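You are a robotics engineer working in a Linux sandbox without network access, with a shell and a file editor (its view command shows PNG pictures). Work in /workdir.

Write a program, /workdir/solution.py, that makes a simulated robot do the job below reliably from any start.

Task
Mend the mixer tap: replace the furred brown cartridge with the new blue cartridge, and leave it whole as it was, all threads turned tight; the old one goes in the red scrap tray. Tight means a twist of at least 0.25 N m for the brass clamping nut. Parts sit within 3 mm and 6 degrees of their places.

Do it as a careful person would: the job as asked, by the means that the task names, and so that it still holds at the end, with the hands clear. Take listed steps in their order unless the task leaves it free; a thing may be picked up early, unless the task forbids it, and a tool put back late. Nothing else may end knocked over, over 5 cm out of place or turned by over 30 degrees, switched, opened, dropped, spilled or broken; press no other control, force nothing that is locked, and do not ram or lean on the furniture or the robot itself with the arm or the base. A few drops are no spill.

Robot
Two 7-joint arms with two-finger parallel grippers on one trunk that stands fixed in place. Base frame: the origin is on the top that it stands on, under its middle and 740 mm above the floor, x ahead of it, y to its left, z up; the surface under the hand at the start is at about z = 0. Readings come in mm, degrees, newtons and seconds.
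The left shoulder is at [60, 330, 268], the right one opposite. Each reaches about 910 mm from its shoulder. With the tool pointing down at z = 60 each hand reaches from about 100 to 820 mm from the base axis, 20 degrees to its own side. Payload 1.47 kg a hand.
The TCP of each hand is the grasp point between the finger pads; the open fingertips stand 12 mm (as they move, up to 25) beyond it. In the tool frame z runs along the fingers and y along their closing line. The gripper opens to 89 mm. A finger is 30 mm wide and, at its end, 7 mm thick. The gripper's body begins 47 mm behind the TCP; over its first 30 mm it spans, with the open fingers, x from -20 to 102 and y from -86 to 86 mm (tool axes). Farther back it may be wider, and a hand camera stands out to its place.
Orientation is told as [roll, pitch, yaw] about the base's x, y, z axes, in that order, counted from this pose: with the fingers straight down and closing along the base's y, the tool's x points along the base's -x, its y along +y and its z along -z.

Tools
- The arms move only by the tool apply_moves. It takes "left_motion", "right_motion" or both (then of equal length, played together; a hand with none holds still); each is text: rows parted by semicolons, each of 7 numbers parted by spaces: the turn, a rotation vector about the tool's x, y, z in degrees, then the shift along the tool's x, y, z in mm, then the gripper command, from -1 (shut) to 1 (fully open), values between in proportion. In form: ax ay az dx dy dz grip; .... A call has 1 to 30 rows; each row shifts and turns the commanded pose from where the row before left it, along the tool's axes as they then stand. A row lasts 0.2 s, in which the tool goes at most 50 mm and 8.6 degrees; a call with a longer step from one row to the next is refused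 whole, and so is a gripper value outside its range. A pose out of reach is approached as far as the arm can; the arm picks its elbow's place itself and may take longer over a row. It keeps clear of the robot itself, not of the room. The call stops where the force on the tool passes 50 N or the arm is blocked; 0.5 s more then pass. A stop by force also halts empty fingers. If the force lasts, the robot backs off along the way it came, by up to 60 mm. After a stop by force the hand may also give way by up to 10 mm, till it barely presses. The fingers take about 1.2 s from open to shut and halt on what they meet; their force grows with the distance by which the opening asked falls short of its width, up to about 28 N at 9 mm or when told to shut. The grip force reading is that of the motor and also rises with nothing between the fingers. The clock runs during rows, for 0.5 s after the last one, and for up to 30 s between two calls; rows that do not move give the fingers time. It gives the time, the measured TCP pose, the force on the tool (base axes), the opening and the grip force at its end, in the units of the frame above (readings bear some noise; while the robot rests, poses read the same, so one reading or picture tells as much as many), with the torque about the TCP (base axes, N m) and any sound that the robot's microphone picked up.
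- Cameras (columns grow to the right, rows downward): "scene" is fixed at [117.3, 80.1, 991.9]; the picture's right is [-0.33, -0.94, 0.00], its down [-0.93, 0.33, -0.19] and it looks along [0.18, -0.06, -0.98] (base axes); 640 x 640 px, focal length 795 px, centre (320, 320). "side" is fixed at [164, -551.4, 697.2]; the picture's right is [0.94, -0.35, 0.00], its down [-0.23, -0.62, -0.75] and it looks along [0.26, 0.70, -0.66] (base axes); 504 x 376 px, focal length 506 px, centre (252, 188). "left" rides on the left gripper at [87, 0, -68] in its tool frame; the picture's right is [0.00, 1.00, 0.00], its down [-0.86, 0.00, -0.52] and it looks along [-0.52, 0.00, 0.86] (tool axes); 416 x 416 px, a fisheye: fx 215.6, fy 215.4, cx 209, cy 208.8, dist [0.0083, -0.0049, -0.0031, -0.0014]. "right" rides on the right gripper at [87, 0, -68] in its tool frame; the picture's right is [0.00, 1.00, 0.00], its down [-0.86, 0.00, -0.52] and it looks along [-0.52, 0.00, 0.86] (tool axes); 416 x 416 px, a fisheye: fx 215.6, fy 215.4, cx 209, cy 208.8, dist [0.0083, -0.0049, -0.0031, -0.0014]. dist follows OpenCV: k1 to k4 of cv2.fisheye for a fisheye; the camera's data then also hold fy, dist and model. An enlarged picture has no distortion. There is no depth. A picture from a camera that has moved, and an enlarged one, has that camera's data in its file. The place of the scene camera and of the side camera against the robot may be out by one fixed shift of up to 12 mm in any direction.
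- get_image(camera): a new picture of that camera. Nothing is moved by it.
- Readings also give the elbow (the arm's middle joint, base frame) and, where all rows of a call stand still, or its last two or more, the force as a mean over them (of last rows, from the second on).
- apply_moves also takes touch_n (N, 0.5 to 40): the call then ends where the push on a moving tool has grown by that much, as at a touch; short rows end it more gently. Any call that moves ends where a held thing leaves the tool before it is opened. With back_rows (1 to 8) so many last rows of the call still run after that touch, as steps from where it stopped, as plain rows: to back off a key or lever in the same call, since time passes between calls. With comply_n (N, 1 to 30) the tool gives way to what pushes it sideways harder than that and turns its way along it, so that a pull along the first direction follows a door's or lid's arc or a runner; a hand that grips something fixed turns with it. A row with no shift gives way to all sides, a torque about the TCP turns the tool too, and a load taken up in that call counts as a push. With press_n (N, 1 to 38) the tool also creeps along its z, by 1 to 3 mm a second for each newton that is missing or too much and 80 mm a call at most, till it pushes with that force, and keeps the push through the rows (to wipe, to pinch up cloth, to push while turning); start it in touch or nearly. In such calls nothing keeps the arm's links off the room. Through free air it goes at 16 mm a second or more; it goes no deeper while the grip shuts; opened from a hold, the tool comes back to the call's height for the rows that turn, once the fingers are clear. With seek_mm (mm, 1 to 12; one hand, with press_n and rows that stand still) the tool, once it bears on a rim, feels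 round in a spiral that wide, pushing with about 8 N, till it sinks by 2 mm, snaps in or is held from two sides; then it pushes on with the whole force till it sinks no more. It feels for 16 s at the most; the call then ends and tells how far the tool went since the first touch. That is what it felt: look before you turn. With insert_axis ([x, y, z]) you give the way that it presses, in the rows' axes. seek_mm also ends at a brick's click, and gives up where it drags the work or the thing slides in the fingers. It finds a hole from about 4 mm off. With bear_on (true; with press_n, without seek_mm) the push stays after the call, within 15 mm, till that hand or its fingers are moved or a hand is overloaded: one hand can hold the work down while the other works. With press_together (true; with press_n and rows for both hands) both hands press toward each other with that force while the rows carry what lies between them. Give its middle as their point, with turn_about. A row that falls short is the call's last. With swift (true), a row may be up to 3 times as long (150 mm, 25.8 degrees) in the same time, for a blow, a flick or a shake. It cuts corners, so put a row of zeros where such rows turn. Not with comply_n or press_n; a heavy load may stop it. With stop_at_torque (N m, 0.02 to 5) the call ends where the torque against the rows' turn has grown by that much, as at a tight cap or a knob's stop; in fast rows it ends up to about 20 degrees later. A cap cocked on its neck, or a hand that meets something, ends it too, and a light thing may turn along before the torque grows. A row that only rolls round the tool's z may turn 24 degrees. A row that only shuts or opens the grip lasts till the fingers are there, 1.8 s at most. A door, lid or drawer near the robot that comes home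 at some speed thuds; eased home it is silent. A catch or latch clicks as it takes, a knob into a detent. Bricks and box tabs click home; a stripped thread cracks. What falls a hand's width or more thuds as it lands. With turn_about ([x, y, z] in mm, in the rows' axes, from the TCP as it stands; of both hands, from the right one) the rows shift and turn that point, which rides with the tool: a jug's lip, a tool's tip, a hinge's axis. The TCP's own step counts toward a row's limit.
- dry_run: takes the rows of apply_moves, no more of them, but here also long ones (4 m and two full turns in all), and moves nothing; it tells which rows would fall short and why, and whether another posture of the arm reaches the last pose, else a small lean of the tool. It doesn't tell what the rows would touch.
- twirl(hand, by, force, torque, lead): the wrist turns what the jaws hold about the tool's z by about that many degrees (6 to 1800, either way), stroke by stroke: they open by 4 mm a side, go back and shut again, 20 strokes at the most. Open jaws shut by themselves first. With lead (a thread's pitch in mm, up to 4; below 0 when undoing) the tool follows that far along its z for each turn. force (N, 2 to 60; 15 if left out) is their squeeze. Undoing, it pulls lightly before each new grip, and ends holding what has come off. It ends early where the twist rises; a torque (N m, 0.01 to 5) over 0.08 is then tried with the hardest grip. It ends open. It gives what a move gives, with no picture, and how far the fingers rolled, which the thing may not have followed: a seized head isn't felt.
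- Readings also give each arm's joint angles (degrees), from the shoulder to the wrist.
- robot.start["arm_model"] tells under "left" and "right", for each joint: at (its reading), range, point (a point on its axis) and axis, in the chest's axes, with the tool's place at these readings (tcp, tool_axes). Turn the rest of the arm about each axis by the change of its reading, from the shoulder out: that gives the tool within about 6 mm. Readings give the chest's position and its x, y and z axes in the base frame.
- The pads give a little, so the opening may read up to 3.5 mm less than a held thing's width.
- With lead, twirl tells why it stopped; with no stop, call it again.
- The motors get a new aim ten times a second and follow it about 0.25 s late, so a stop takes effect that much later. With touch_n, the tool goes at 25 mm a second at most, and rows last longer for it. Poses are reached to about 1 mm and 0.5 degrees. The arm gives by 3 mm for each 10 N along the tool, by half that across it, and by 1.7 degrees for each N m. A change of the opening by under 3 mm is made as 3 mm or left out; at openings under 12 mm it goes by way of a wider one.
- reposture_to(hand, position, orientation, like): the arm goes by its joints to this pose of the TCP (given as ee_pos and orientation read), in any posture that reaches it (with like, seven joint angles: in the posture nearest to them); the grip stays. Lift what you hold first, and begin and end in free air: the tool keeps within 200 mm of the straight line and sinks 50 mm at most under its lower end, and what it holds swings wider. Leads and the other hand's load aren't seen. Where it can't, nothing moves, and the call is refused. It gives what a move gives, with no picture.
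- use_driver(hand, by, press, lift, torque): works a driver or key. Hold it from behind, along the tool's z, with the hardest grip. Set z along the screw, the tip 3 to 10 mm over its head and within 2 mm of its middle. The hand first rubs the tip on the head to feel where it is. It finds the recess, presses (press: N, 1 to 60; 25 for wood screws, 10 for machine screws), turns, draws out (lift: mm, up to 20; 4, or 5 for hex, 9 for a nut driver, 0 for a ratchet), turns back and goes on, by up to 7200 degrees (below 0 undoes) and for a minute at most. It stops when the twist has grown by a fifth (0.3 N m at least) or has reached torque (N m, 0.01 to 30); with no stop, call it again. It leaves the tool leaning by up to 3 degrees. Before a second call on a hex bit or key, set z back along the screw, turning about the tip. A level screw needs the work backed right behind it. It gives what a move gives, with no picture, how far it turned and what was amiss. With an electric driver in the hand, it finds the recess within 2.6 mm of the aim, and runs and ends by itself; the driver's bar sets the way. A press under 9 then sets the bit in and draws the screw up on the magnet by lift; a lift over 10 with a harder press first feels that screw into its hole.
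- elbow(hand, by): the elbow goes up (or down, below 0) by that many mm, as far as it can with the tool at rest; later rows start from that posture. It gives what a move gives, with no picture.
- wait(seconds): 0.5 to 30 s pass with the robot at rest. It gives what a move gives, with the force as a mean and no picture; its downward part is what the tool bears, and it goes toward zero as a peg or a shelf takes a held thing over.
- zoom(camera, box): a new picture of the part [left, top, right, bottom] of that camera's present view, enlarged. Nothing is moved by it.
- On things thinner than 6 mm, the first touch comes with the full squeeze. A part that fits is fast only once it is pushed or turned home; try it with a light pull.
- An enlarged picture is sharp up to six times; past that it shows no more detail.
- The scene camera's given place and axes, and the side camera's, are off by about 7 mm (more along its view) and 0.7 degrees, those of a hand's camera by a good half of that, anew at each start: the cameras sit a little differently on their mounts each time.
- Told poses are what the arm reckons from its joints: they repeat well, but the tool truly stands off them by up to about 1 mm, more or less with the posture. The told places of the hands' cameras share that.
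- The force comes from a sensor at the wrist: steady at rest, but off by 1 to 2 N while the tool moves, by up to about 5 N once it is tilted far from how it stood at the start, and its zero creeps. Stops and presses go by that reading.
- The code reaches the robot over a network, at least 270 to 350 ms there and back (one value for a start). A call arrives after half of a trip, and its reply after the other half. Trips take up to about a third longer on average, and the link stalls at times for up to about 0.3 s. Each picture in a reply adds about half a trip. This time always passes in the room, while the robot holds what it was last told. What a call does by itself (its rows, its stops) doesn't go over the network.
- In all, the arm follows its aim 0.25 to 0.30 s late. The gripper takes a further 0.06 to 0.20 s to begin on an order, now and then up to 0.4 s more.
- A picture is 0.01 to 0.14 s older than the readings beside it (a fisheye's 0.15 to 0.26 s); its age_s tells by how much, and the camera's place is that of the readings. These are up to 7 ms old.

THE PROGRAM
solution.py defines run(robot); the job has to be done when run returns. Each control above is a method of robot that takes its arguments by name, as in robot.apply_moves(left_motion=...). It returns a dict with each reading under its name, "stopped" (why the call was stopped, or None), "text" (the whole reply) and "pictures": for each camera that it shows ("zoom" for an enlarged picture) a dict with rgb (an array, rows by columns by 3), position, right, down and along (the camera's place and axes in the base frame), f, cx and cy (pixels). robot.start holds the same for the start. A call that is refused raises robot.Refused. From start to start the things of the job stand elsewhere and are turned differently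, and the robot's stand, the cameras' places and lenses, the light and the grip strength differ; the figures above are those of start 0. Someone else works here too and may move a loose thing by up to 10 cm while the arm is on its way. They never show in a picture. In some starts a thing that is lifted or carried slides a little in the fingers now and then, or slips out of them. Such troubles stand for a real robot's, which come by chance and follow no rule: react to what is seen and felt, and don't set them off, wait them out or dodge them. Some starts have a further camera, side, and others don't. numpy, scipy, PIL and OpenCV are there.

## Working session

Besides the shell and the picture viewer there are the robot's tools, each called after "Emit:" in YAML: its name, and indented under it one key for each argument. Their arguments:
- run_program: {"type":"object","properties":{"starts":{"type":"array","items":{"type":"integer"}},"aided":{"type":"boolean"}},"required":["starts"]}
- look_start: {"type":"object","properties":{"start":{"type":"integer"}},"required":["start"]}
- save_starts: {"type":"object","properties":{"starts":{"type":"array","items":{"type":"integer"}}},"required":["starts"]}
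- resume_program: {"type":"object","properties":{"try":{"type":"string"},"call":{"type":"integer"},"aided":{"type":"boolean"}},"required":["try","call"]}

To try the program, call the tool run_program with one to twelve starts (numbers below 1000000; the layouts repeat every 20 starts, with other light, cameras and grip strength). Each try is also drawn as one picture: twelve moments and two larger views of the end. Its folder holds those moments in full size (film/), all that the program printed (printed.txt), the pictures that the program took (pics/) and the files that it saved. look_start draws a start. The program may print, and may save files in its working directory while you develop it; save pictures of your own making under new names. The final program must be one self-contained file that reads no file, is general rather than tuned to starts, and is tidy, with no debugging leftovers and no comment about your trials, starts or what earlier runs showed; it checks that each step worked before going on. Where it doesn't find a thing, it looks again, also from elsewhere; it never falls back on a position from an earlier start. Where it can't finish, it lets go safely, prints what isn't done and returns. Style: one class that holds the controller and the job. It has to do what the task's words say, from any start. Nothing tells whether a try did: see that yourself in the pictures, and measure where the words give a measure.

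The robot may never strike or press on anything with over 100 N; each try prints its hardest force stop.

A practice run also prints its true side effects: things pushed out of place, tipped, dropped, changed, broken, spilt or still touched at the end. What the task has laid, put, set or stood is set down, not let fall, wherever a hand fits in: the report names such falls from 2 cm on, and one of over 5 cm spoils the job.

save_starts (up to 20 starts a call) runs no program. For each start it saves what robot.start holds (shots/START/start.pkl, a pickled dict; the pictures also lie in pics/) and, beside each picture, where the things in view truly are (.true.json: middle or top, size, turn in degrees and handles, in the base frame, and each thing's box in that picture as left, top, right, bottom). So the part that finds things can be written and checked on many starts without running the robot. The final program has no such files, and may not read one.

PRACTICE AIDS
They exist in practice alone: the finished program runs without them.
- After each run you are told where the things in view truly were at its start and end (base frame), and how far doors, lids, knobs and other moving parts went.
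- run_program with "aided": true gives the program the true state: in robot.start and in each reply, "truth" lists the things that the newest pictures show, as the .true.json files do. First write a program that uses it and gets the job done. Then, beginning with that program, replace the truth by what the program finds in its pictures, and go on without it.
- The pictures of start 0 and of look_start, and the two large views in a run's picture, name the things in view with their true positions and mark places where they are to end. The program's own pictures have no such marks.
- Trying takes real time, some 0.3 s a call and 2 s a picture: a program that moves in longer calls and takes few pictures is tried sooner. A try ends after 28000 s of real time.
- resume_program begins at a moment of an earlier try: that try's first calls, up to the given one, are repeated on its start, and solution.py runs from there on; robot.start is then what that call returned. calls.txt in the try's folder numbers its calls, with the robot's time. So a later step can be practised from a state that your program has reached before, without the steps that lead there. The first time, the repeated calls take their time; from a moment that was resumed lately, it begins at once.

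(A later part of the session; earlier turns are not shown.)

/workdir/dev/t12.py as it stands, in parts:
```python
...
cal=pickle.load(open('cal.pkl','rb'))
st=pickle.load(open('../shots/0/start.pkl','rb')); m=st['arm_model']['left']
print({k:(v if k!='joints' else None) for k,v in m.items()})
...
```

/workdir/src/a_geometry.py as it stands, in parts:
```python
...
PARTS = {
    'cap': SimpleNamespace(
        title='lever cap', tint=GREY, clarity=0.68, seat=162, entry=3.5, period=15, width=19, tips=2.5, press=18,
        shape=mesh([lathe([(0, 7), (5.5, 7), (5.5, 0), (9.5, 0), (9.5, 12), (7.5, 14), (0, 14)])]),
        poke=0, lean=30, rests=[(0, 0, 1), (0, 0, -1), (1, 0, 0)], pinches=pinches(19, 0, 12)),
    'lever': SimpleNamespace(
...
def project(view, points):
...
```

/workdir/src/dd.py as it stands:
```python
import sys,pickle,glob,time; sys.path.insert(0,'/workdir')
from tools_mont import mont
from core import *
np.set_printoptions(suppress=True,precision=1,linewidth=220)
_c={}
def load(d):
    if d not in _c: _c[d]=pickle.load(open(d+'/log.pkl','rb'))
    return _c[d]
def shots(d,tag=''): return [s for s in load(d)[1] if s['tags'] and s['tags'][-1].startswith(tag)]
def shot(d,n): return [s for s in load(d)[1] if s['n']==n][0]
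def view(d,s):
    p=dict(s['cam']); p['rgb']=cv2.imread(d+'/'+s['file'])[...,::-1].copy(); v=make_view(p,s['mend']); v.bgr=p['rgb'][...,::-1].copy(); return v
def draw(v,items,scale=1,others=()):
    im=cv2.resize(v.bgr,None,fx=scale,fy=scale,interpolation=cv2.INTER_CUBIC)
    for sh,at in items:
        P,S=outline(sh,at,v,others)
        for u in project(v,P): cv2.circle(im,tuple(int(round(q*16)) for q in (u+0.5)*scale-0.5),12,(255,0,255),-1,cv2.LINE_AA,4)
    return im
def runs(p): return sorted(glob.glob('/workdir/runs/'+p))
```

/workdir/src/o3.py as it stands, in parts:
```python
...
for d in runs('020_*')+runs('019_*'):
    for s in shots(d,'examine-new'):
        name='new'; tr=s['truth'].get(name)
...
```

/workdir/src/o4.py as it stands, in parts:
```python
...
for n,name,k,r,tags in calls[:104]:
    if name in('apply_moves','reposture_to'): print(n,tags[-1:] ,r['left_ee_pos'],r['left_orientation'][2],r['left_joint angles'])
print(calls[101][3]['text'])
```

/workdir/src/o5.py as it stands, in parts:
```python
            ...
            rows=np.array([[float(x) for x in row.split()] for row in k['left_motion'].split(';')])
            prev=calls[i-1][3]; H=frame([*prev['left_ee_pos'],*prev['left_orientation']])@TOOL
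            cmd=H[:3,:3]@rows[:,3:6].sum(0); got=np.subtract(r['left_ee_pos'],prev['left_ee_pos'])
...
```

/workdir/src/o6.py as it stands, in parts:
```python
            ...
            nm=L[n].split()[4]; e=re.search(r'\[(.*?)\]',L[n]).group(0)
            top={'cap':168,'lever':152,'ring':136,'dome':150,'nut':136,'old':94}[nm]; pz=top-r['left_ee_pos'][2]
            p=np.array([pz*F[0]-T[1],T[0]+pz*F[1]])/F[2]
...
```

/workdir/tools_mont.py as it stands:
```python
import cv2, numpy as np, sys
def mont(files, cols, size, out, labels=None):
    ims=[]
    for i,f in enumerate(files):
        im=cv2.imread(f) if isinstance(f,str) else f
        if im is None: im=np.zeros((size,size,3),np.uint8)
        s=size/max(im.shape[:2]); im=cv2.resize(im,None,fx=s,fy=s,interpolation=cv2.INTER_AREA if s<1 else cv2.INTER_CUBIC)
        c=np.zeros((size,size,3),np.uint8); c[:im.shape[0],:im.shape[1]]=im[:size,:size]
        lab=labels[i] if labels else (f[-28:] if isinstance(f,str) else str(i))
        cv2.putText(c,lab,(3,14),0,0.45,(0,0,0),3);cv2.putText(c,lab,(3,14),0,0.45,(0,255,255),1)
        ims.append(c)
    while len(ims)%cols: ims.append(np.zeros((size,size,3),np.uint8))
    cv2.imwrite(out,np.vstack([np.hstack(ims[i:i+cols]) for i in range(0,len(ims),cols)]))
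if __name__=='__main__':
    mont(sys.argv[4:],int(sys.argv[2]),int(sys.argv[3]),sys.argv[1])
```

```bash
cd /workdir; sed -n '5,200p' runs/020_start4/log.txt | awk '$1>40 && $1<240' | cut -c1-200 | grep -v "landing\|set_down"
```

```text
  41  == FETCHED new
  47  == DROPPED new [500.0, 280.0, 14.0] 90
  51    examine new spot [389.7 250.6] w 0.00 NONE true [500.0, 280.0, 14.0] 90 (2.3s)
  51    search new t 95.7
  61      examine new spot [492. 300.] w 0.61 at [500.4 280.   14.3] tilt 90 | ERR [ 0.4 -0.   0.3] yaw 0 truetilt 90 age 0 (3.3s)
  62    choose_grip new plain False width 21 stance [506.3 253.7  32.3 -33.4  61.2 245.3] lean (2.416489048375394, array([ -0. , -24.4])) (0.7s)
  66  . {} [511.9, 221.1, 113.8] [-32.7, 61.6, -114.6] F [-1.3, -0.7, 1.0] Tz -0.11 gap 37.2 the force on the tool passed its limit a 
  76    examine new spot [500.4 280. ] w 0.66 at [498.1 280.   13.8] tilt 91 | ERR [-1.9 -0.  -0.2] yaw 0 truetilt 90 age 0 (3.3s)
  77    choose_grip new plain False width 21 stance [502.9 258.1  33.6 -16.6  72.8 259.1] lean (2.3817848780023336, array([ -0. , -17.7])) (0.7s)
  80  . {} [507.0, 222.5, 90.3] [-3.9, 72.1, -89.1] F [-2.2, -0.1, 2.8] Tz -0.21 gap 35.5 the force on the tool passed its limit a 
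  84    . {} [498.8, 273.8, 155.8] [-1.9, 10.4, 49.0] F [-0.5, -0.6, 0.0] Tz 0.02 gap 88.7  ['left hand out of reach, approached as far as the arm can: row 6 (row 6: joint 1, 5 at its end (1 is at the
  85    . {} [498.0, 275.7, 152.7] [-2.3, 10.1, 46.2] F [-0.7, 0.1, 0.3] Tz 0.03 gap 88.7  ['left hand out of reach, approached as far as the arm can: row 1 (row 1: joint 1, 5 at its end (1 is at the 
 110    examine new spot [498.1 280. ] w 0.70 at [502.  280.4   9.4] tilt 91 | ERR [ 2.   0.4 -4.6] yaw 0 truetilt 90 age 0 (3.6s)
 111    !! choose_grip new LookupError("the hand can't get at the new cartridge")
 135    examine new spot [502.  280.4] w 0.00 NONE true [500.0, 280.0, 14.0] 90 (0.3s)
 135    search new t 164.5
 136    . {} [485.8, 263.6, 168.5] [-3.2, 9.8, 42.1] F [0.0, -0.2, 0.6] Tz 0.01 gap 88.7  ['left hand out of reach, approached as far as the arm can: row 1 (row 1: joint 1, 5 at its end (1 is at the s
 161      examine new spot [496. 302.] w 0.00 NONE true [500.0, 280.0, 14.0] 90 (0.3s)
 162    . {} [467.4, 236.7, 184.5] [-3.9, 9.7, 46.6] F [-0.6, 0.0, 0.3] Tz 0.03 gap 88.7  ['left hand out of reach, approached as far as the arm can: row 2 (row 2: joint 1, 5 at its end (1 is at the s
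 167        measure_tap  w 0.66 [304.8 134.9  -0.1] yaw 179.7 | true [281.0, 135.0, 52.0] -90.0 (0.2s)
 169      find_on_tap new w 0.30 NONE (3.9s)
 175    !! search new LookupError('the new cartridge was not found')
 175    search new t 221.7
 184      examine new spot [492. 300.] w 0.56 at [501.3 279.4  13.9] tilt 91 | ERR [ 1.3 -0.6 -0.1] yaw 0 truetilt 90 age 0 (3.2s)
 185    choose_grip new plain False width 30 stance [502.4 281.1  35.9   7.   -6.7  94.7] lean (4.69498792374025, array([ 0., 75.])) (0.7s)
 189  . {'touch_n': 5} [506.8, 277.0, 68.7] [6.8, -6.6, 94.6] F [-1.6, -0.4, 1.1] Tz -0.02 gap 45.6 the force on the tool changed by as much 
 201    examine new spot [501.3 279.4] w 0.73 at [500.9 280.   14.1] tilt 90 | ERR [0.9 0.  0.1] yaw 0 truetilt 90 age 0 (3.4s)
 203    choose_grip new plain False width 30 stance [500.6 297.5  37.    6.8  -5.   94.4] lean (5.888380200142431, array([ 0., -5.])) (0.6s)
 207  . {'touch_n': 5} [503.9, 295.8, 64.0] [6.7, -5.2, 94.7] F [-0.3, 0.2, 0.5] Tz 0.01 gap 46.1 the force on the tool changed by as much 
 219    examine new spot [500.9 280. ] w 0.63 at [498.5 279.7  14. ] tilt 90 | ERR [-1.5 -0.3  0. ] yaw 0 truetilt 90 age 0 (3.3s)
 220    choose_grip new plain False width 30 stance [500.2 294.   39.8   4.1 -20.4  93.7] lean (2.93614647668359, array([ 0. , 69.3])) (0.7s)
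 224  . {'touch_n': 5} [501.1, 288.1, 58.0] [4.1, -20.4, 93.8] F [-0.5, -0.2, 0.9] Tz -0.01 gap 45.6 the force on the tool changed by as much 
 226    take_off cap t 298.2
 229        measure_tap  w 0.67 [304.3 134.7  -0.1] yaw 179.8 | true [281.0, 135.0, 52.0] -90.0 (0.1s)
 229      find_on_tap cap w 0.68 rel [ -1.    0.1 161.8] at [305.3 134.6 168.7] tilt 0 | ERR [ 0.3 -0.4 -0.3] yaw 0 truetilt 0 age 0 (0.3s)
 230      choose_grip cap plain True width 19 stance [305.4 134.8 189.9  -0.3   0.   -0.2] (0.0s)
 232    . {'touch_n': 5} [305.0, 134.7, 190.1] [-0.4, -0.1, -0.1] F [-0.8, -0.1, 0.6] Tz 0.01 gap 35.5  
 234    . {} [305.2, 135.0, 199.9] [-0.5, -0.1, -0.1] F [0.1, -0.3, 0.3] Tz 0.0 gap 18.9  ['heard: pop']
 239        measure_grasp cap True w 0.70 rel [ -0.   -0.8 -27.7] tilt 0.4 yaw 180 at [374.1 267.3 112.4] tilt 1 | ERR [ 0.1 -0.7  0.4] yaw 0 truetilt 0 age 0 (0.3s)
```

```bash
cd /workdir/src; cat > o7.py <<'E'
from dd import *
ims=[]
for d in runs('020_*'):
    m=np.load(d+'/maps.npz'); g=m['ground']
    im=cv2.applyColorMap(np.clip(np.sqrt(g/280)*255,0,255).astype(np.uint8),cv2.COLORMAP_JET)[::-1,::-1].copy()
    cv2.putText(im,d[-7:],(5,20),0,0.7,(255,255,255),2); ims.append(im)
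cv2.imwrite('/workdir/v/a.png',np.vstack([np.hstack(ims[i:i+3]) for i in range(0,12,3)]))
E
python o7.py; ls ../runs/020_start4/film; python ../tools_mont.py ../v/b.png 3 600 ../runs/020_start4/film/0[1-6]*.png
```

```text
00_0s.png
01_27s.png
02_53s.png
03_87s.png
04_112s.png
05_143s.png
06_179s.png
07_222s.png
08_278s.png
09_365s.png
10_454s.png
11_541s.png
```

View /workdir/v/a.png

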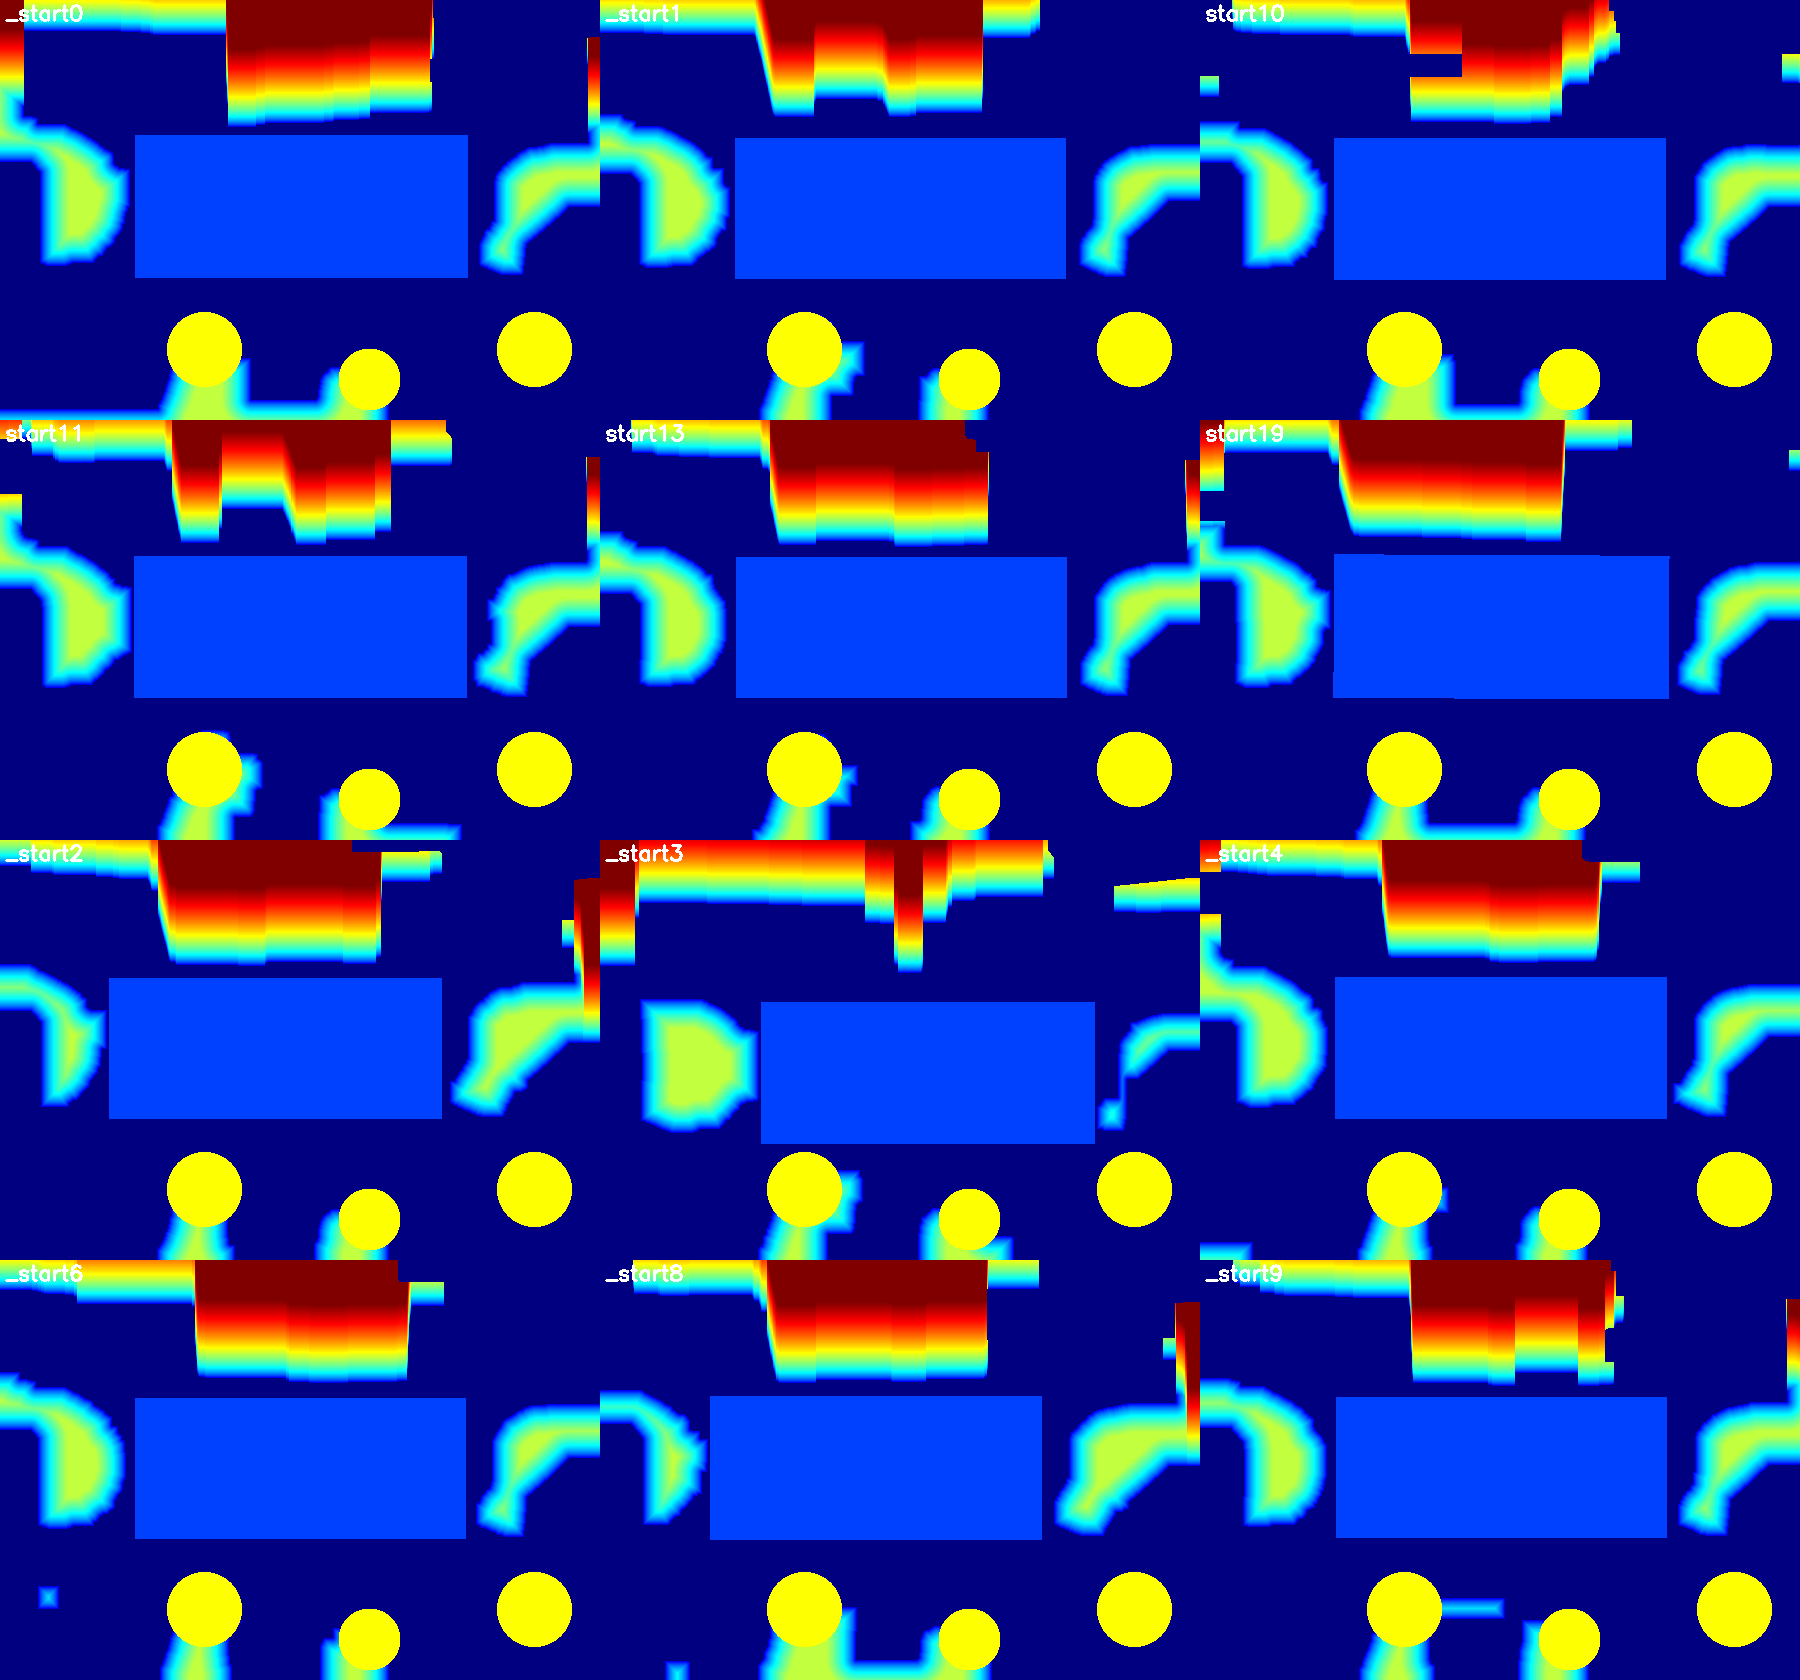

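View /workdir/runs/020_start4/film.png

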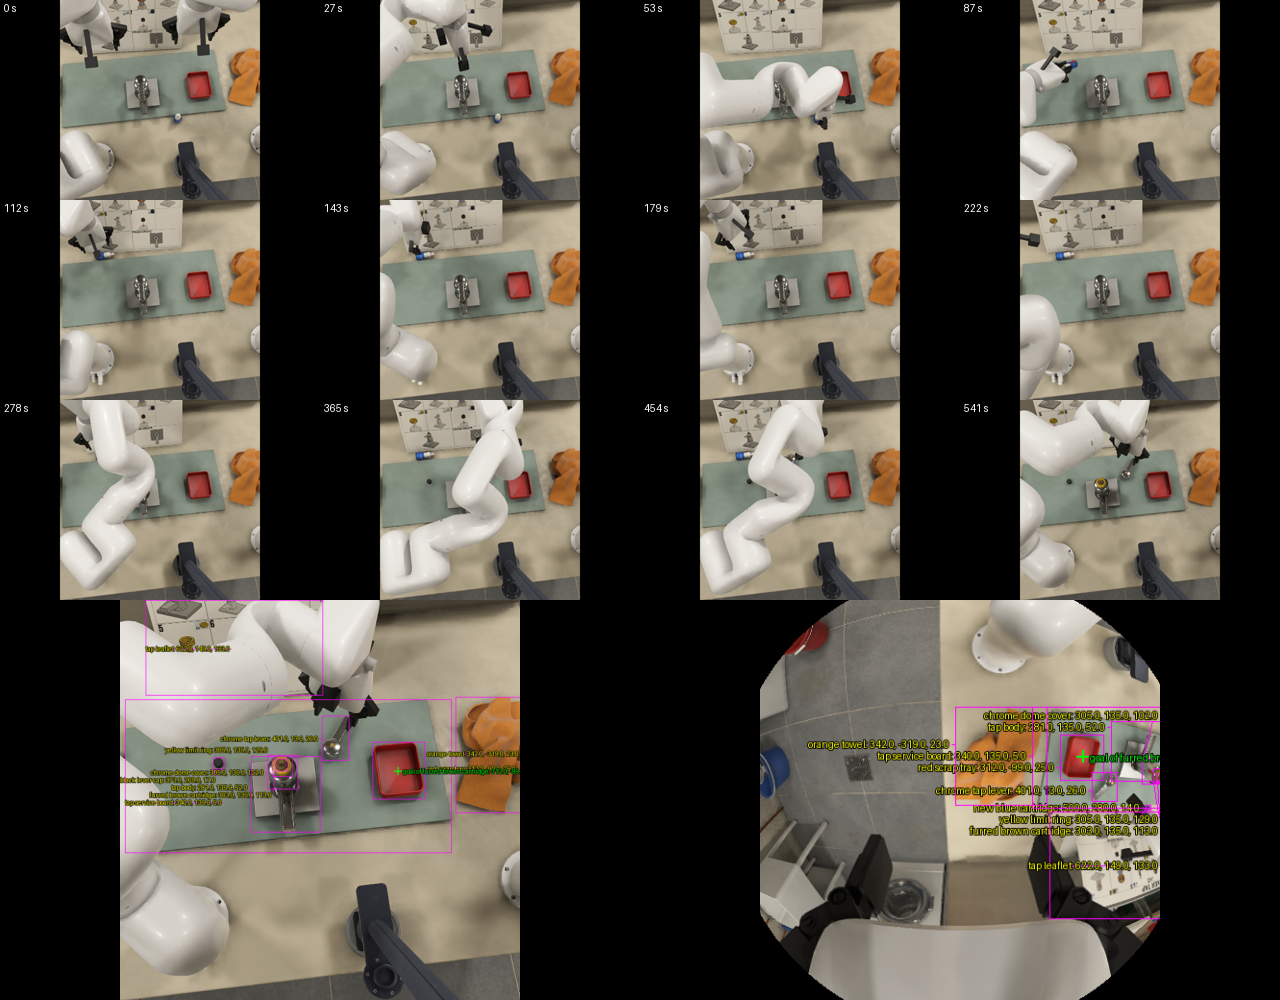

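```bash
cd /workdir; awk '$1>250 && $1<554' runs/020_start10/log.txt | cut -c1-190 | grep -v "set_down dome t\|touch_n': 5"
```

```text
 252    choose_grip dome plain True width 55 stance [304.6 134.8 119.1  -0.6   0.1 315.1] (0.1s)
 257  . {} [304.8, 134.8, 128.9] [-0.5, 0.0, -45.3] F [0.8, 0.4, -0.4] Tz -0.01 gap 54.8  ['heard: pop']
 263      landing dome [427.8 -22.8  46.  -15.   75.   75. ] (0.1s)
 268      measure_grasp dome True w 0.53 rel [  0.3   1.2 -38. ] tilt 1.0 yaw -135 at [427.2 -40.1 137. ] tilt 76 | ERR [ 0.2 -0.1 -0. ] yaw 0 truetilt 75 age 0 (0.4s)
 269      landing dome [429.2 -23.3  45.5  15.   75.  105. ] (0.0s)
 271    . {} [430.6, -24.2, 84.3] [13.1, 75.2, 103.5] F [0.9, -0.6, 0.0] Tz -0.12 gap 54.8 the arm was blocked (hand on something o 
 271    !! set_down dome LookupError('the hand met something on its way')
 272      landing dome [424.9  53.4  48.   -0.7  -0.7 103.5] (0.0s)
 275      measure_grasp dome True w 0.46 rel [ -0.5   0.6 -37.3] tilt 3.0 yaw -135 at [424.6  54.6 124.5] tilt 2 | ERR [-0.4  0.6  0.5] yaw 0 truetilt 1 age 0 (0.4s)
 276      landing dome [424.4  52.7  47.3  -0.8  -2.9 103.5] (0.0s)
 279    . {'touch_n': 3} [424.5, 53.0, 48.7] [-0.9, -2.9, 103.4] F [0.4, 0.2, 0.4] Tz -0.01 gap 54.8 the force on the tool changed by as much 
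 289    examine dome spot [424.2  54.3] w 0.47 at [423.9  53.9  30.6] tilt 0 | ERR [-0.1 -0.1  0.6] yaw 0 truetilt 0 age 0 (1.4s)
 290    choose_grip dome plain True width 55 stance [423.9  53.9  48.4   0.    0.  147.3] (0.0s)
 299      landing dome [427.8 -22.8  46.3 -15.   75.   75. ] (0.1s)
 303      measure_grasp dome True w 0.50 rel [ -0.2   0.3 -38.8] tilt 0.7 yaw -180 at [427.8 -40.6 136.7] tilt 77 | ERR [-0.2 -0.6 -0.3] yaw 0 truetilt 76 age 0 (0.4s)
 304      landing dome [428.1 -22.3  46.3 -15.   75.   74.9] (0.0s)
 306    . {} [428.7, -22.9, 86.1] [-15.6, 75.1, 73.9] F [1.1, -0.5, -0.2] Tz -0.15 gap 54.8 the arm was blocked (hand on something o 
 306    !! set_down dome LookupError('the hand met something on its way')
 307      landing dome [424.1  53.7  48.8  -0.2  -0.7  73.9] (0.0s)
 310      measure_grasp dome True w 0.51 rel [ -1.    0.7 -38.8] tilt 2.7 yaw -180 at [423.8  53.3 125.6] tilt 2 | ERR [-0.2  0.3  0.6] yaw 0 truetilt 0 age 0 (0.4s)
 311      landing dome [424.   53.2  48.8  -0.6  -2.7  74. ] (0.0s)
 314    . {'touch_n': 3} [424.6, 53.2, 49.5] [-0.6, -2.6, 74.3] F [0.6, 0.0, 0.7] Tz -0.01 gap 54.8 the force on the tool changed by as much 
 324    examine dome spot [424.6  54. ] w 0.48 at [424.4  53.8  30.6] tilt 0 | ERR [-0.6 -0.2  0.6] yaw 0 truetilt 0 age 0 (1.4s)
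 325    choose_grip dome plain True width 55 stance [424.4  53.8  48.4   0.    0.   73.9] (0.0s)
 334      landing dome [428.1 -22.8  46.3 -15.   75.   74. ] (0.1s)
 338      measure_grasp dome True w 0.52 rel [  0.5   0.5 -39.4] tilt 0.6 yaw -180 at [428.3 -41.4 135.7] tilt 76 | ERR [ 0.3 -0.4 -0.3] yaw 0 truetilt 75 age 0 (0.3s)
 344      landing dome [408.2 417.3  47.  -20.   75.  150. ] (0.1s)
 346    . {} [408.9, 417.0, 100.6] [-19.4, 74.9, 150.7] F [1.2, -0.2, 0.0] Tz -0.06 gap 54.3  ["left hand out of reach, approached as far as the arm can: row 2 (row 2: the arm would meet the
 347    . {'touch_n': 3} [408.8, 417.0, 100.8] [-19.3, 74.9, 150.8] F [1.5, -0.1, 0.2] Tz -0.08 gap 54.3  
 349    . {} [408.8, 417.0, 100.8] [-19.3, 74.9, 150.8] F [1.2, -0.1, 0.2] Tz -0.07 gap 69.5  ["left hand out of reach, approached as far as the arm can: row 1 (row 1: the arm would meet the
 349  == INVERT dome [366.0, 427.0, 30.0] 180
 359    examine dome spot [426.6 413.7] w 0.19 at [392.1 423.4  38.1] tilt 89 | ERR [26.1 -3.6  8.1] yaw 0 truetilt 180 age 0 (1.2s)
 359    search dome t 541.6
 367      examine dome spot [374. 446.] w 0.62 at [365.8 426.6  30.6] tilt 180 | ERR [-0.2 -0.4  0.6] yaw 0 truetilt 180 age 0 (1.3s)
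 368    choose_grip dome plain False width 55 stance [362.  433.2  37.7  -0.2  -0.  119.9] lean (1.23301104257249, array([-0. ,  0.3])) (1.1s)
 374      landing dome [420.2  60.6  37.6  -0.    0.3 119.8] (0.0s)
 377      measure_grasp dome True w 0.62 rel [-7.9  0.5 13.1] tilt 179.7 yaw -120 at [424.3  53.9 124.9] tilt 180 | ERR [ 0.3 -0.1 -0.1] yaw 0 truetilt 179 age 0 (0.4s)
 378      landing dome [420.5  61.1  38.   -0.3   0.  119.8] (0.0s)
 381    . {'touch_n': 3} [420.9, 61.0, 38.1] [-0.4, 0.2, 119.8] F [0.6, 0.2, 0.4] Tz -0.01 gap 53.9 the force on the tool changed by as much 
 383  == INVERT dome [425.0, 54.0, 30.0] 180
 391    examine dome spot [424.4  53.9] w 0.57 at [424.5  53.1  30.7] tilt 179 | ERR [-0.5 -0.9  0.7] yaw 0 truetilt 180 age 0 (1.3s)
 392    choose_grip dome plain False width 55 stance [424.5  52.5  34.6   1.2  66.9  90.1] lean (6.784786822019218, array([  0., -25.])) (1.0s)
 398      landing dome [424.   50.1  37.2   0.  -25.   90.2] (0.0s)
 401      measure_grasp dome True w 0.57 rel [-14.7   0.    7.5] tilt 113.1 yaw 90 at [423.8  54.  132.9] tilt 88 | ERR [-0.2  0.   0.9] yaw 0 truetilt 88 age 0 (0.4s)
 402      landing dome [424.   50.   36.7   0.  -25.   90.2] (0.0s)
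 405    . {'touch_n': 3} [423.6, 49.4, 38.0] [-0.1, -24.8, 90.2] F [0.4, 0.4, 0.8] Tz 0.0 gap 54.3 the force on the tool changed by as much 
 414    examine dome spot [423.6  53.4] w 0.48 at [426.1  53.9  37.7] tilt 90 | ERR [ 0.1 -0.1 -0.3] yaw 0 truetilt 90 age 0 (1.3s)
 415    choose_grip dome plain False width 55 stance [426.4  59.9  48.1   6.6  68.3  97.1] lean (1.2893770962439035, array([ -0. , -21.4])) (0.5s)
 421      landing dome [425.4  43.7  36.5  -0.  -21.4  97.8] (0.0s)
 425      measure_grasp dome True w 0.56 rel [  0.8  -0.  -28.7] tilt 21.1 yaw 164 at [423.9  55.  126.1] tilt 1 | ERR [-0.1 -0.   1.1] yaw 0 truetilt 1 age 0 (0.3s)
 426      landing dome [425.1  43.   36.5  -0.8 -21.   97.8] (0.0s)
 429    . {'touch_n': 3} [424.8, 43.1, 37.0] [-1.0, -21.2, 97.8] F [0.8, 0.5, 0.6] Tz 0.01 gap 54.3 the force on the tool changed by as much 
 438    examine dome spot [423.8  54.2] w 0.48 at [423.2  53.   30.6] tilt 0 | ERR [-0.8 -1.   0.6] yaw 0 truetilt 0 age 0 (1.3s)
 439    choose_grip dome plain True width 55 stance [423.2  53.   48.4   0.    0.   79. ] (0.0s)
 444  == FETCHED dome
 450  == DROPPED dome [387.0, 88.0, 38.0] 161
 450    take_off dome t 683.4
 459      examine dome spot [433.2  44.8] w 0.28 at [389.8  84.3  34.2] tilt 168 | ERR [ 2.8 -3.7 -3.8] yaw 0 truetilt 161 age 0 (1.4s)
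 459      search dome t 699.4
 469        examine dome spot [402.  92.] w 0.38 at [389.   88.3  40.1] tilt 24 | ERR [2.  0.3 2.1] yaw 0 truetilt 161 age 0 (1.4s)
 470      choose_grip dome plain True width 55 stance [396.3  87.8  56.3  -0.3  24.1  -5.1] (0.0s)
 476    !! take_off dome LookupError('the fingers missed the dome cover')
 476    take_off dome t 731.5
 480      examine dome spot [389.   88.3] w 0.00 NONE true [432.0, 169.0, 30.0] 180 (0.8s)
 480      search dome t 734.9
 488        examine dome spot [446. 182.] w 0.46 at [431.9 169.   30.8] tilt 179 | ERR [-0.1 -0.   0.8] yaw 0 truetilt 180 age 0 (1.3s)
 489      choose_grip dome plain False width 55 stance [434.1 160.5  37.5  -2.1  65.9 282.1] lean (6.777717901008002, array([ -5., -25.])) (1.1s)
 496        landing dome [423.5  60.9  46.3  -5.  -25.  282.2] (0.0s)
 499        measure_grasp dome True w 0.50 rel [-16.   -0.3  -1.8] tilt 114.3 yaw 84 at [423.1  53.8 133.1] tilt 89 | ERR [ 0.1 -0.2  0.1] yaw 0 truetilt 89 age 0 (0.4s)
 500        landing dome [423.7  60.9  45.8  -5.  -25.  282.2] (0.0s)
 503      . {'touch_n': 3} [423.6, 60.9, 46.3] [-5.1, -24.8, -77.9] F [0.8, 0.0, 0.1] Tz -0.05 gap 54.8 the force on the tool changed by as much 
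 512      examine dome spot [423.9  54.1] w 0.37 at [426.2  53.7  37.8] tilt 90 | ERR [-0.8 -0.3 -0.2] yaw 0 truetilt 90 age 0 (1.3s)
 514      choose_grip dome plain False width 55 stance [426.5  48.   46.4  11.7  62.4 290.8] lean (1.4028821550078554, array([ -0., -25.])) (0.5s)
 520        landing dome [421.   61.8  37.7  -0.  -25.  290.9] (0.0s)
 524        measure_grasp dome True w 0.67 rel [ -3.1  -0.6 -27.7] tilt 27.0 yaw -164 at [424.3  53.4 126.9] tilt 2 | ERR [ 0.3 -0.6  0.9] yaw 0 truetilt 2 age 0 (0.3s)
 525        landing dome [420.8  63.1  37.3   0.8 -25.  290.9] (0.0s)
 528      . {'touch_n': 3} [421.4, 63.7, 37.8] [1.0, -25.0, -69.2] F [1.1, 0.2, -0.1] Tz -0.06 gap 54.3 the force on the tool changed by as much 
 537      examine dome spot [424.7  54.6] w 0.47 at [423.4  54.6  30.6] tilt 0 | ERR [-0.6 -0.4  0.6] yaw 0 truetilt 0 age 0 (1.3s)
 538      choose_grip dome plain True width 55 stance [423.4  54.6  48.4   0.    0.  306. ] (0.0s)
 544        landing dome [424.   54.   48.4   0.   -0.  305.9] (0.0s)
 547        measure_grasp dome True w 0.54 rel [  0.4  -0.6 -38.3] tilt 0.8 yaw -180 at [424.4  53.6 125. ] tilt 1 | ERR [ 0.4 -0.4 -0. ] yaw 0 truetilt 0 age 0 (0.4s)
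 548        landing dome [424.1  55.1  48.2  -0.1  -0.8 306. ] (0.0s)
 551      . {'touch_n': 3} [424.6, 55.0, 48.1] [0.1, -0.6, -54.0] F [0.7, 0.2, -0.1] Tz -0.01 gap 54.8 the force on the tool changed by as much 
 553  == PARKED dome [424.0, 55.0, 30.0] 0
```

```bash
cd /workdir; awk '$1>288 && $1<540' runs/020_start8/log.txt | cut -c1-180 | grep -v "set_down nut t\|touch_n'"; echo; awk '$1>110 && $1<195' runs/020_start11/log.txt | cut -c1-190
```

```text
 296    examine nut spot [427.4 258. ] w 0.45 at [428.1 258.8  24.7] tilt 180 | ERR [ 0.1  0.8 -0.3] yaw 0 truetilt 180 age 0 (2.3s)
 297    choose_grip nut plain False width 42.5 stance [417.6 270.3  36.9  -0.9  69.3 131.1] lean (6.332911764372918, array([  5., -25.])) (0.7s)
 303      landing nut [438.  249.   49.6   5.  -25.  131.1] (0.0s)
 305    . {} [430.8, 257.0, 143.8] [3.8, 6.1, 131.1] F [0.0, 0.6, -0.7] Tz 0.01 gap 42.4  ['left hand out of reach, approached as far as the arm can: row 10 (row 10: joint 1, 5 at 
 306      measure_grasp nut True w 0.42 rel [ -7.7   0.8 -13.2] tilt 111.1 yaw 102 at [426.7 258.6 125. ] tilt 117 | ERR [-0.3 -0.4  1. ] yaw 0 truetilt 117 age 0 (0.4s)
 367      !! landing nut LookupError('there is no room to set the clamping nut down')
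 367    !! set_down nut LookupError('there is no room to set the clamping nut down')
 428      !! landing nut LookupError('there is no room to set the clamping nut down')
 428    !! set_down nut LookupError('there is no room to set the clamping nut down')
 442    . {} [427.8, 262.6, 121.9] [3.8, 6.0, 132.2] F [0.2, -0.1, 0.1] Tz -0.02 gap 58.0  ['left hand out of reach, approached as far as the arm can: row 1 (row 1: joint 1, 5 at i
 468    examine nut spot [425.3 259.8] w 0.51 at [411.5 278.9  24.6] tilt 180 | ERR [ 0.5 -0.1 -0.4] yaw 0 truetilt 180 age 0 (2.2s)
 469    choose_grip nut plain False width 42.5 stance [404.5 290.1  42.3  -0.5  66.1 121.6] lean (6.327526464070522, array([  5., -25.])) (0.7s)
 480      landing nut [439.4 271.8  47.6   5.  -25.  225. ] (0.1s)
 483      measure_grasp nut True w 0.38 rel [ -3.4   0.5 -10.4] tilt 118.2 yaw -75 at [429.7 259.7 131.1] tilt 93 | ERR [1.7 2.7 1.1] yaw 0 truetilt 89 age 0 (0.5s)
 484      landing nut [437.8 270.5  45.8   5.  -25.  225. ] (0.0s)
 500    examine nut spot [427.6 258.5] w 0.71 at [418.8 264.9  31.6] tilt 90 | ERR [-0.2  0.9  0.6] yaw 0 truetilt 90 age 0 (2.5s)
 501    choose_grip nut plain False width 42.5 stance [407.6 268.7  50.2 -29.5  -1.9  45.6] lean (2.2458919281454612, array([-10.,  70.])) (0.4s)
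 507      landing nut [434.  275.9  42.6 -10.   70.   60. ] (0.0s)
 511      measure_grasp nut True w 0.75 rel [ 18.4   1.  -22.7] tilt 87.9 yaw -91 at [426.9 257.8 126.3] tilt 18 | ERR [-1.1  0.8  0.3] yaw 1 truetilt 18 age 0 (0.4s)
 512      landing nut [435.1 276.2  42.1 -10.   70.   60.1] (0.0s)
 533    examine nut spot [428. 258.] w 0.68 at [431.9 263.3  24.6] tilt 0 | ERR [-0.1  1.3 -0.4] yaw 0 truetilt 0 age 0 (2.4s)
 534    choose_grip nut plain True width 42.5 stance [431.9 263.3  40.3   0.    0.  189.2] (0.0s)
 539  == FETCHED nut

 111  == DROPPED lever [365.0, 193.0, 26.0] 0
 111    take_off lever t 181.3
 121      examine lever spot [373.7 240.8] w 0.48 at [365.4 197.1  20.6] tilt 171 | ERR [ 0.4  4.1 -5.4] yaw -1 truetilt 0 age 0 (3.2s)
 124      choose_grip lever plain False width 41.5 stance [359.1 235.8  43.3   6.1 -23.8 303.6] lean (7.067487778700295, array([-50.,  50.])) (0.7s)
 128    . {'touch_n': 5} [359.0, 236.0, 42.7] [6.2, -23.8, -56.6] F [0.0, -0.3, 0.6] Tz 0.01 gap 57.6  
 130      set_down lever t 215.4
 131        landing lever [408.3 246.4  51.8 -50.   50.  225. ] (0.0s)
 132      . {} [359.6, 236.2, 142.8] [6.4, -23.8, -56.6] F [-0.2, -0.6, 0.5] Tz 0.03 gap 27.2 the held thing left the tool; the comman 
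 134      !! set_down lever LookupError('the lever slipped out of the fingers')
 134    !! take_off lever LookupError('the lever slipped out of the fingers')
 134    take_off lever t 221.9
 143      examine lever spot [366.  197.6] w 0.52 at [332.1 205.9  23.2] tilt 88 | ERR [ -1.9   0.9 -10.8] yaw 0 truetilt 88 age 0 (3.8s)
 143      !! choose_grip lever LookupError("the hand can't get at the lever")
 143    !! take_off lever LookupError("the hand can't get at the lever")
 143    take_off lever t 239.6
 149      examine lever spot [332.1 205.9] w 0.47 at [333.  206.2  27.5] tilt 91 | ERR [-1.   1.2 -6.5] yaw 0 truetilt 88 age 0 (3.8s)
 152      choose_grip lever plain False width 41.5 stance [334.9 242.8  50.6 -23.4  13.2   2.8] lean (3.748402888103573, array([-5., 70.])) (0.4s)
 156    . {'touch_n': 5} [334.4, 242.9, 50.4] [-23.6, 13.3, 3.1] F [1.1, -0.8, -0.2] Tz -0.09 gap 58.0  
 158      set_down lever t 264.6
 159        landing lever [376.7 307.2  40.4  -5.   70.   45. ] (0.0s)
 163        measure_grasp lever True w 0.51 rel [ 13.9  -0.1 -27.2] tilt 102.8 yaw -73 at [358.1 258.9 113.9] tilt 33 | ERR [-16.9  -4.1 -11.1] yaw 0 truetilt 32 age 0 (0.6s)
 164        landing lever [393.2 315.1  44.2  -5.   75.   45.1] (0.0s)
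 168      . {'touch_n': 3} [393.0, 314.7, 42.2] [-5.4, 74.8, 44.6] F [2.1, -2.5, -0.7] Tz -0.45 gap 40.3 the force on the tool changed by as much 
 178      examine lever spot [373.8 265.7] w 0.66 at [391.8 271.1  25.5] tilt 0 | ERR [-1.2 -0.9 -0.5] yaw -1 truetilt 0 age 0 (3.5s)
 179      choose_grip lever plain True width 41.5 stance [386.  298.5  38.4   0.    0.  102.1] (0.0s)
 182    . {'touch_n': 5} [386.6, 298.0, 38.1] [-0.1, -0.1, 102.1] F [-0.3, 0.5, 0.3] Tz 0.0 gap 57.6  
 184      set_down lever t 308.2
 185        landing lever [368.1 293.3  38.4   0.   -0.  102.1] (0.0s)
 188        measure_grasp lever True w 0.63 rel [ -0.    0.2 -27.9] tilt 0.8 yaw 180 at [374.1 265.5 121.3] tilt 1 | ERR [-0.9 -1.5  0.3] yaw -1 truetilt 0 age 0 (0.6s)
 189        landing lever [368.8 292.1  39.3   0.   -5.  102.1] (0.0s)
 192      . {'touch_n': 3} [368.8, 291.1, 39.8] [0.0, -5.1, 102.2] F [-0.6, 0.3, 0.5] Tz 0.0 gap 41.6 the force on the tool changed by as much 
 194  == PARKED lever [374.0, 268.0, 26.0] 0
 194    take_off ring t 321.3
```

```bash
cd /workdir/src; python - <<'E'
from dd import *
c,_=load('/workdir/runs/020_start10')
for n in (271,306,346): print(c[n-1][3]['text'][:900].replace('\n',' | '),'\n')
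print(c[269][3]['text'])
c,_=load('/workdir/runs/020_start8')
for n in range(297,306):
    r=c[n-1][3]; print(n,c[n-1][1],r.get('left_ee_pos'),r.get('left_orientation'),r.get('left_joint angles'), r['text'][:300] if c[n-1][1]=='dry_run' else '')
import pickle
st=pickle.load(open(glob.glob('/workdir/shots/*/start.pkl')[0],'rb'))
for j in st['arm_model']['left']['joints'] if 'joints' in st['arm_model']['left'] else [st['arm_model']['left']]: print(j)
E
```

```text
t: 418.1 | left_ee_pos: [430.6, -24.2, 84.3] | left_orientation: [13.1, 75.2, 103.5] | left_force: [0.9, -0.6, 0.0] | left_ft_torque: [0.09, 0.04, -0.12] | left_finger_gap: 54.8 | left_finger_force: 27.4 | left_joint angles: [-4.8, 56.0, 19.1, 118.7, -87.2, -59.3, 9.5] | left_elbow: [331.0, 336.0, 391.1] | right_ee_pos: [250.3, -419.8, 420.6] | right_orientation: [-0.1, 0.0, 0.2] | right_force: [0.0, 0.0, -0.2] | right_ft_torque: [-0.01, -0.01, 0.0] | right_finger_gap: 88.9 | right_finger_force: 0.0 | right_joint angles: [46.9, -61.9, -25.6, 119.6, -25.5, 117.4, -158.3] | right_elbow: [-85.0, -518.0, 448.0] | left joints allow a turn about the tool's z of: [180.0, -160.0] | the left wrist leant on something, up to 29 N | chest position: [-0.1, 0.1, 268.1] | chest axes: [[1.0, 0.0, 0.0001], [0.0, 1.0, 0.0], [-0.0001, 0.0, 1.0]] | stops so far: 1 | stopped in row 3 (left hand): the arm was blocked (hand on something outside); the co 

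t: 467.5 | left_ee_pos: [428.7, -22.9, 86.1] | left_orientation: [-15.6, 75.1, 73.9] | left_force: [1.1, -0.5, -0.2] | left_ft_torque: [0.07, 0.05, -0.15] | left_finger_gap: 54.8 | left_finger_force: 27.0 | left_joint angles: [22.9, 53.7, -8.9, 118.2, -74.0, -80.1, 6.2] | left_elbow: [309.0, 234.2, 400.1] | right_ee_pos: [250.3, -419.8, 420.6] | right_orientation: [-0.1, 0.0, 0.2] | right_force: [0.0, 0.1, -0.2] | right_ft_torque: [-0.02, -0.01, 0.0] | right_finger_gap: 88.9 | right_finger_force: 0.0 | right_joint angles: [46.9, -61.9, -25.6, 119.6, -25.5, 117.4, -158.3] | right_elbow: [-85.0, -518.0, 448.0] | left joints allow a turn about the tool's z of: [180.0, -170.0] | the left wrist leant on something, up to 28 N | chest position: [-0.1, 0.1, 268.1] | chest axes: [[1.0, 0.0, 0.0001], [0.0, 1.0, 0.0001], [-0.0001, -0.0001, 1.0]] | stops so far: 2 | stopped in row 3 (left hand): the arm was blocked (hand on something outside) 

t: 518.9 | left_ee_pos: [408.9, 417.0, 100.6] | left_orientation: [-19.4, 74.9, 150.7] | left_force: [1.2, -0.2, 0.0] | left_ft_torque: [0.09, 0.07, -0.06] | left_finger_gap: 54.3 | left_finger_force: 26.3 | left_joint angles: [-55.6, 48.2, 6.7, 165.9, -54.9, -90.2, -36.5] | left_elbow: [207.9, 535.1, 425.0] | left hand out of reach, approached as far as the arm can: row 2 (row 2: the arm would meet the robot's body; short by 10.0 mm and 0.0 degrees) | right_ee_pos: [250.3, -419.7, 420.6] | right_orientation: [-0.1, 0.0, 0.2] | right_force: [-0.1, 0.0, -0.2] | right_ft_torque: [-0.01, -0.03, 0.0] | right_finger_gap: 88.9 | right_finger_force: 0.1 | right_joint angles: [46.9, -61.9, -25.6, 119.6, -25.5, 117.4, -158.3] | right_elbow: [-85.0, -518.0, 448.0] | left joints allow a turn about the tool's z of: [140.0, -10.0] | chest position: [-0.1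, 0.1, 268.1] | chest axes: [[1.0, 0.0, 0.0], [0.0, 1.0, 0.0], [0.0, 0.0, 1.0]] | stops s 

t: 416.6
left_ee_pos: [428.8, -23.8, 131.3]
left_orientation: [14.5, 75.0, 104.7]
left_force: [1.3, -0.8, 0.1]
left_ft_torque: [0.11, 0.06, -0.17]
left_finger_gap: 54.8
left_finger_force: 27.0
left_joint angles: [-5.7, 47.7, 20.4, 121.9, -88.0, -59.5, 15.5]
left_elbow: [310.0, 335.9, 428.9]
right_ee_pos: [250.3, -419.7, 420.6]
right_orientation: [-0.1, 0.0, 0.2]
right_force: [0.0, 0.1, -0.2]
right_ft_torque: [-0.02, -0.02, 0.0]
right_finger_gap: 88.9
right_finger_force: 0.1
right_joint angles: [46.9, -61.9, -25.6, 119.6, -25.5, 117.4, -158.4]
right_elbow: [-85.0, -518.0, 448.0]
left joints allow a turn about the tool's z of: [190.0, -160.0]
chest position: [-0.1, 0.1, 268.1]
chest axes: [[1.0, 0.0, 0.0], [0.0, 1.0, 0.0], [0.0, 0.0, 1.0]]
297 dry_run None None None every row is in reach
298 apply_moves [395.7, 294.8, 117.7] [-0.9, 69.3, 131.1] [67.6, -66.7, -120.5, 149.7, -144.6, -18.2, 33.9] 
299 apply_moves [395.6, 294.6, 48.9] [-0.8, 69.3, 131.3] [71.6, -77.7, -132.1, 143.5, -150.1, -15.4, 27.1] 
300 apply_moves [418.1, 271.0, 36.7] [-0.8, 69.2, 131.3] [75.2, -84.3, -131.5, 141.8, -149.5, -9.3, 25.7] 
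301 apply_moves [418.1, 270.6, 36.7] [-0.9, 69.2, 131.2] [75.2, -84.3, -131.5, 141.8, -149.5, -9.2, 25.6] 
302 apply_moves [418.0, 270.7, 47.0] [-1.0, 69.1, 131.1] [74.8, -82.7, -130.2, 143.0, -148.3, -9.3, 26.1] 
303 dry_run None None None every row is in reach
304 apply_moves [417.2, 270.3, 139.8] [-1.0, 69.2, 131.1] [70.2, -67.5, -115.2, 151.6, -136.7, -12.9, 31.6] 
305 apply_moves [430.8, 257.0, 143.8] [3.8, 6.1, 131.1] [175.8, -15.0, -168.5, 112.8, -175.0, -50.7, 134.7] 
{'at': [53.27, -29.23, -28.66, 122.44, -13.51, 83.93, -150.79], 'range': [[-175.0, 175.0], [-116.0, 118.0], [-175.0, 175.0], [-3.0, 181.0], [-175.0, 175.0], [-95.0, 178.0], [-175.0, 175.0]], 'point': [[60.0, 330.0, 0.0], [60.0, 330.0, 0.0], [-25.6, 444.7, 255.7], [18.7, 427.5, 278.2], [331.7, 273.1, 316.6], [331.7, 273.1, 316.6], [397.9, 235.9, 219.6]], 'axis': [[0.0, 0.0, -1.0], [0.8015, 0.598, 0.0], [0.292, -0.3914, -0.8727], [0.4529, 0.8602, -0.2342], [-0.8676, 0.4858, 0.1065], [0.4884, 0.8726, -0.0019], [0.0016, 0.0013, 1.0]], 'slides': [False, False, False, False, False, False, False], 'tcp': [397.6, 235.7, 69.8], 'tool_axes': [[-1.0, 0.0004, 0.0016], [0.0004, 1.0, -0.0013], [-0.0016, -0.0013, -1.0]]}
```

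```bash
cd /workdir/src; cat > o8.py <<'E'
from dd import *
ims=[]
for d in runs('020_*'):
    for name in ('cap','nut','dome'):
        n=0
        for s in shots(d,'examine-'+name):
            tr=s['truth'].get(name)
            if tr is None or tr['n']!=s['n'] or tr['tilt']<170: continue
            v=view(d,s); p=PARTS[name]; c=np.array(tr['centre']); u=project(v,c)
            if not(np.all(u>60) and np.all(u<v.size-60)): continue
            r=norm(p.shape.size)/2*v.focal[0]/norm(c-v.at[:3,3])
            if r<130 and name!='cap' or r<100: continue
            M=np.array([[150/r,0,150-u[0]*150/r],[0,150/r,150-u[1]*150/r]])
            im=cv2.warpAffine(v.bgr,M,(300,300),flags=cv2.INTER_CUBIC)
            if name=='cap': im=(255*(im/255.)**0.5).astype(np.uint8)
            cv2.putText(im,d[-7:]+' %d'%s['n'],(3,14),0,0.5,(0,255,255),1); ims.append((name,im)); n+=1
            if n>=2: break
ims=[im for _,im in sorted(ims,key=lambda x:x[0])]; ims+=[ims[0]*0]*(-len(ims)%5)
cv2.imwrite('/workdir/v/a.png',np.vstack([np.hstack(ims[i:i+5]) for i in range(0,len(ims),5)]))
E
python o8.py; grep -h "examine" ../runs/020_*/log.txt | grep "truetilt 1[5-8]\|truetilt [89]" | grep -v "examine new" | awk '{for(i=1;i<=NF;i++) if($i=="w") w=$(i+1); print $3,w,$(NF-3)}' | sort | tr '\n' ';'
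```

```text
cap 0.18 180;cap 0.21 180;cap 0.24 180;cap 0.29 180;cap 0.29 180;cap 0.43 180;cap 0.46 180;cap 0.49 90;cap 0.52 180;cap 0.56 180;cap 0.57 180;cap 0.61 180;cap 0.68 90;cap 0.69 90;cap 0.76 90;dome 0.19 180;dome 0.28 161;dome 0.37 90;dome 0.38 161;dome 0.39 90;dome 0.43 90;dome 0.46 180;dome 0.48 90;dome 0.49 180;dome 0.50 90;dome 0.57 180;dome 0.60 180;dome 0.62 180;lever 0.47 88;lever 0.52 88;nut 0.39 180;nut 0.40 180;nut 0.43 180;nut 0.44 180;nut 0.45 180;nut 0.46 180;nut 0.48 180;nut 0.48 180;nut 0.48 180;nut 0.48 180;nut 0.51 180;nut 0.66 90;nut 0.71 90;nut 0.74 90;nut 0.74 90;
```

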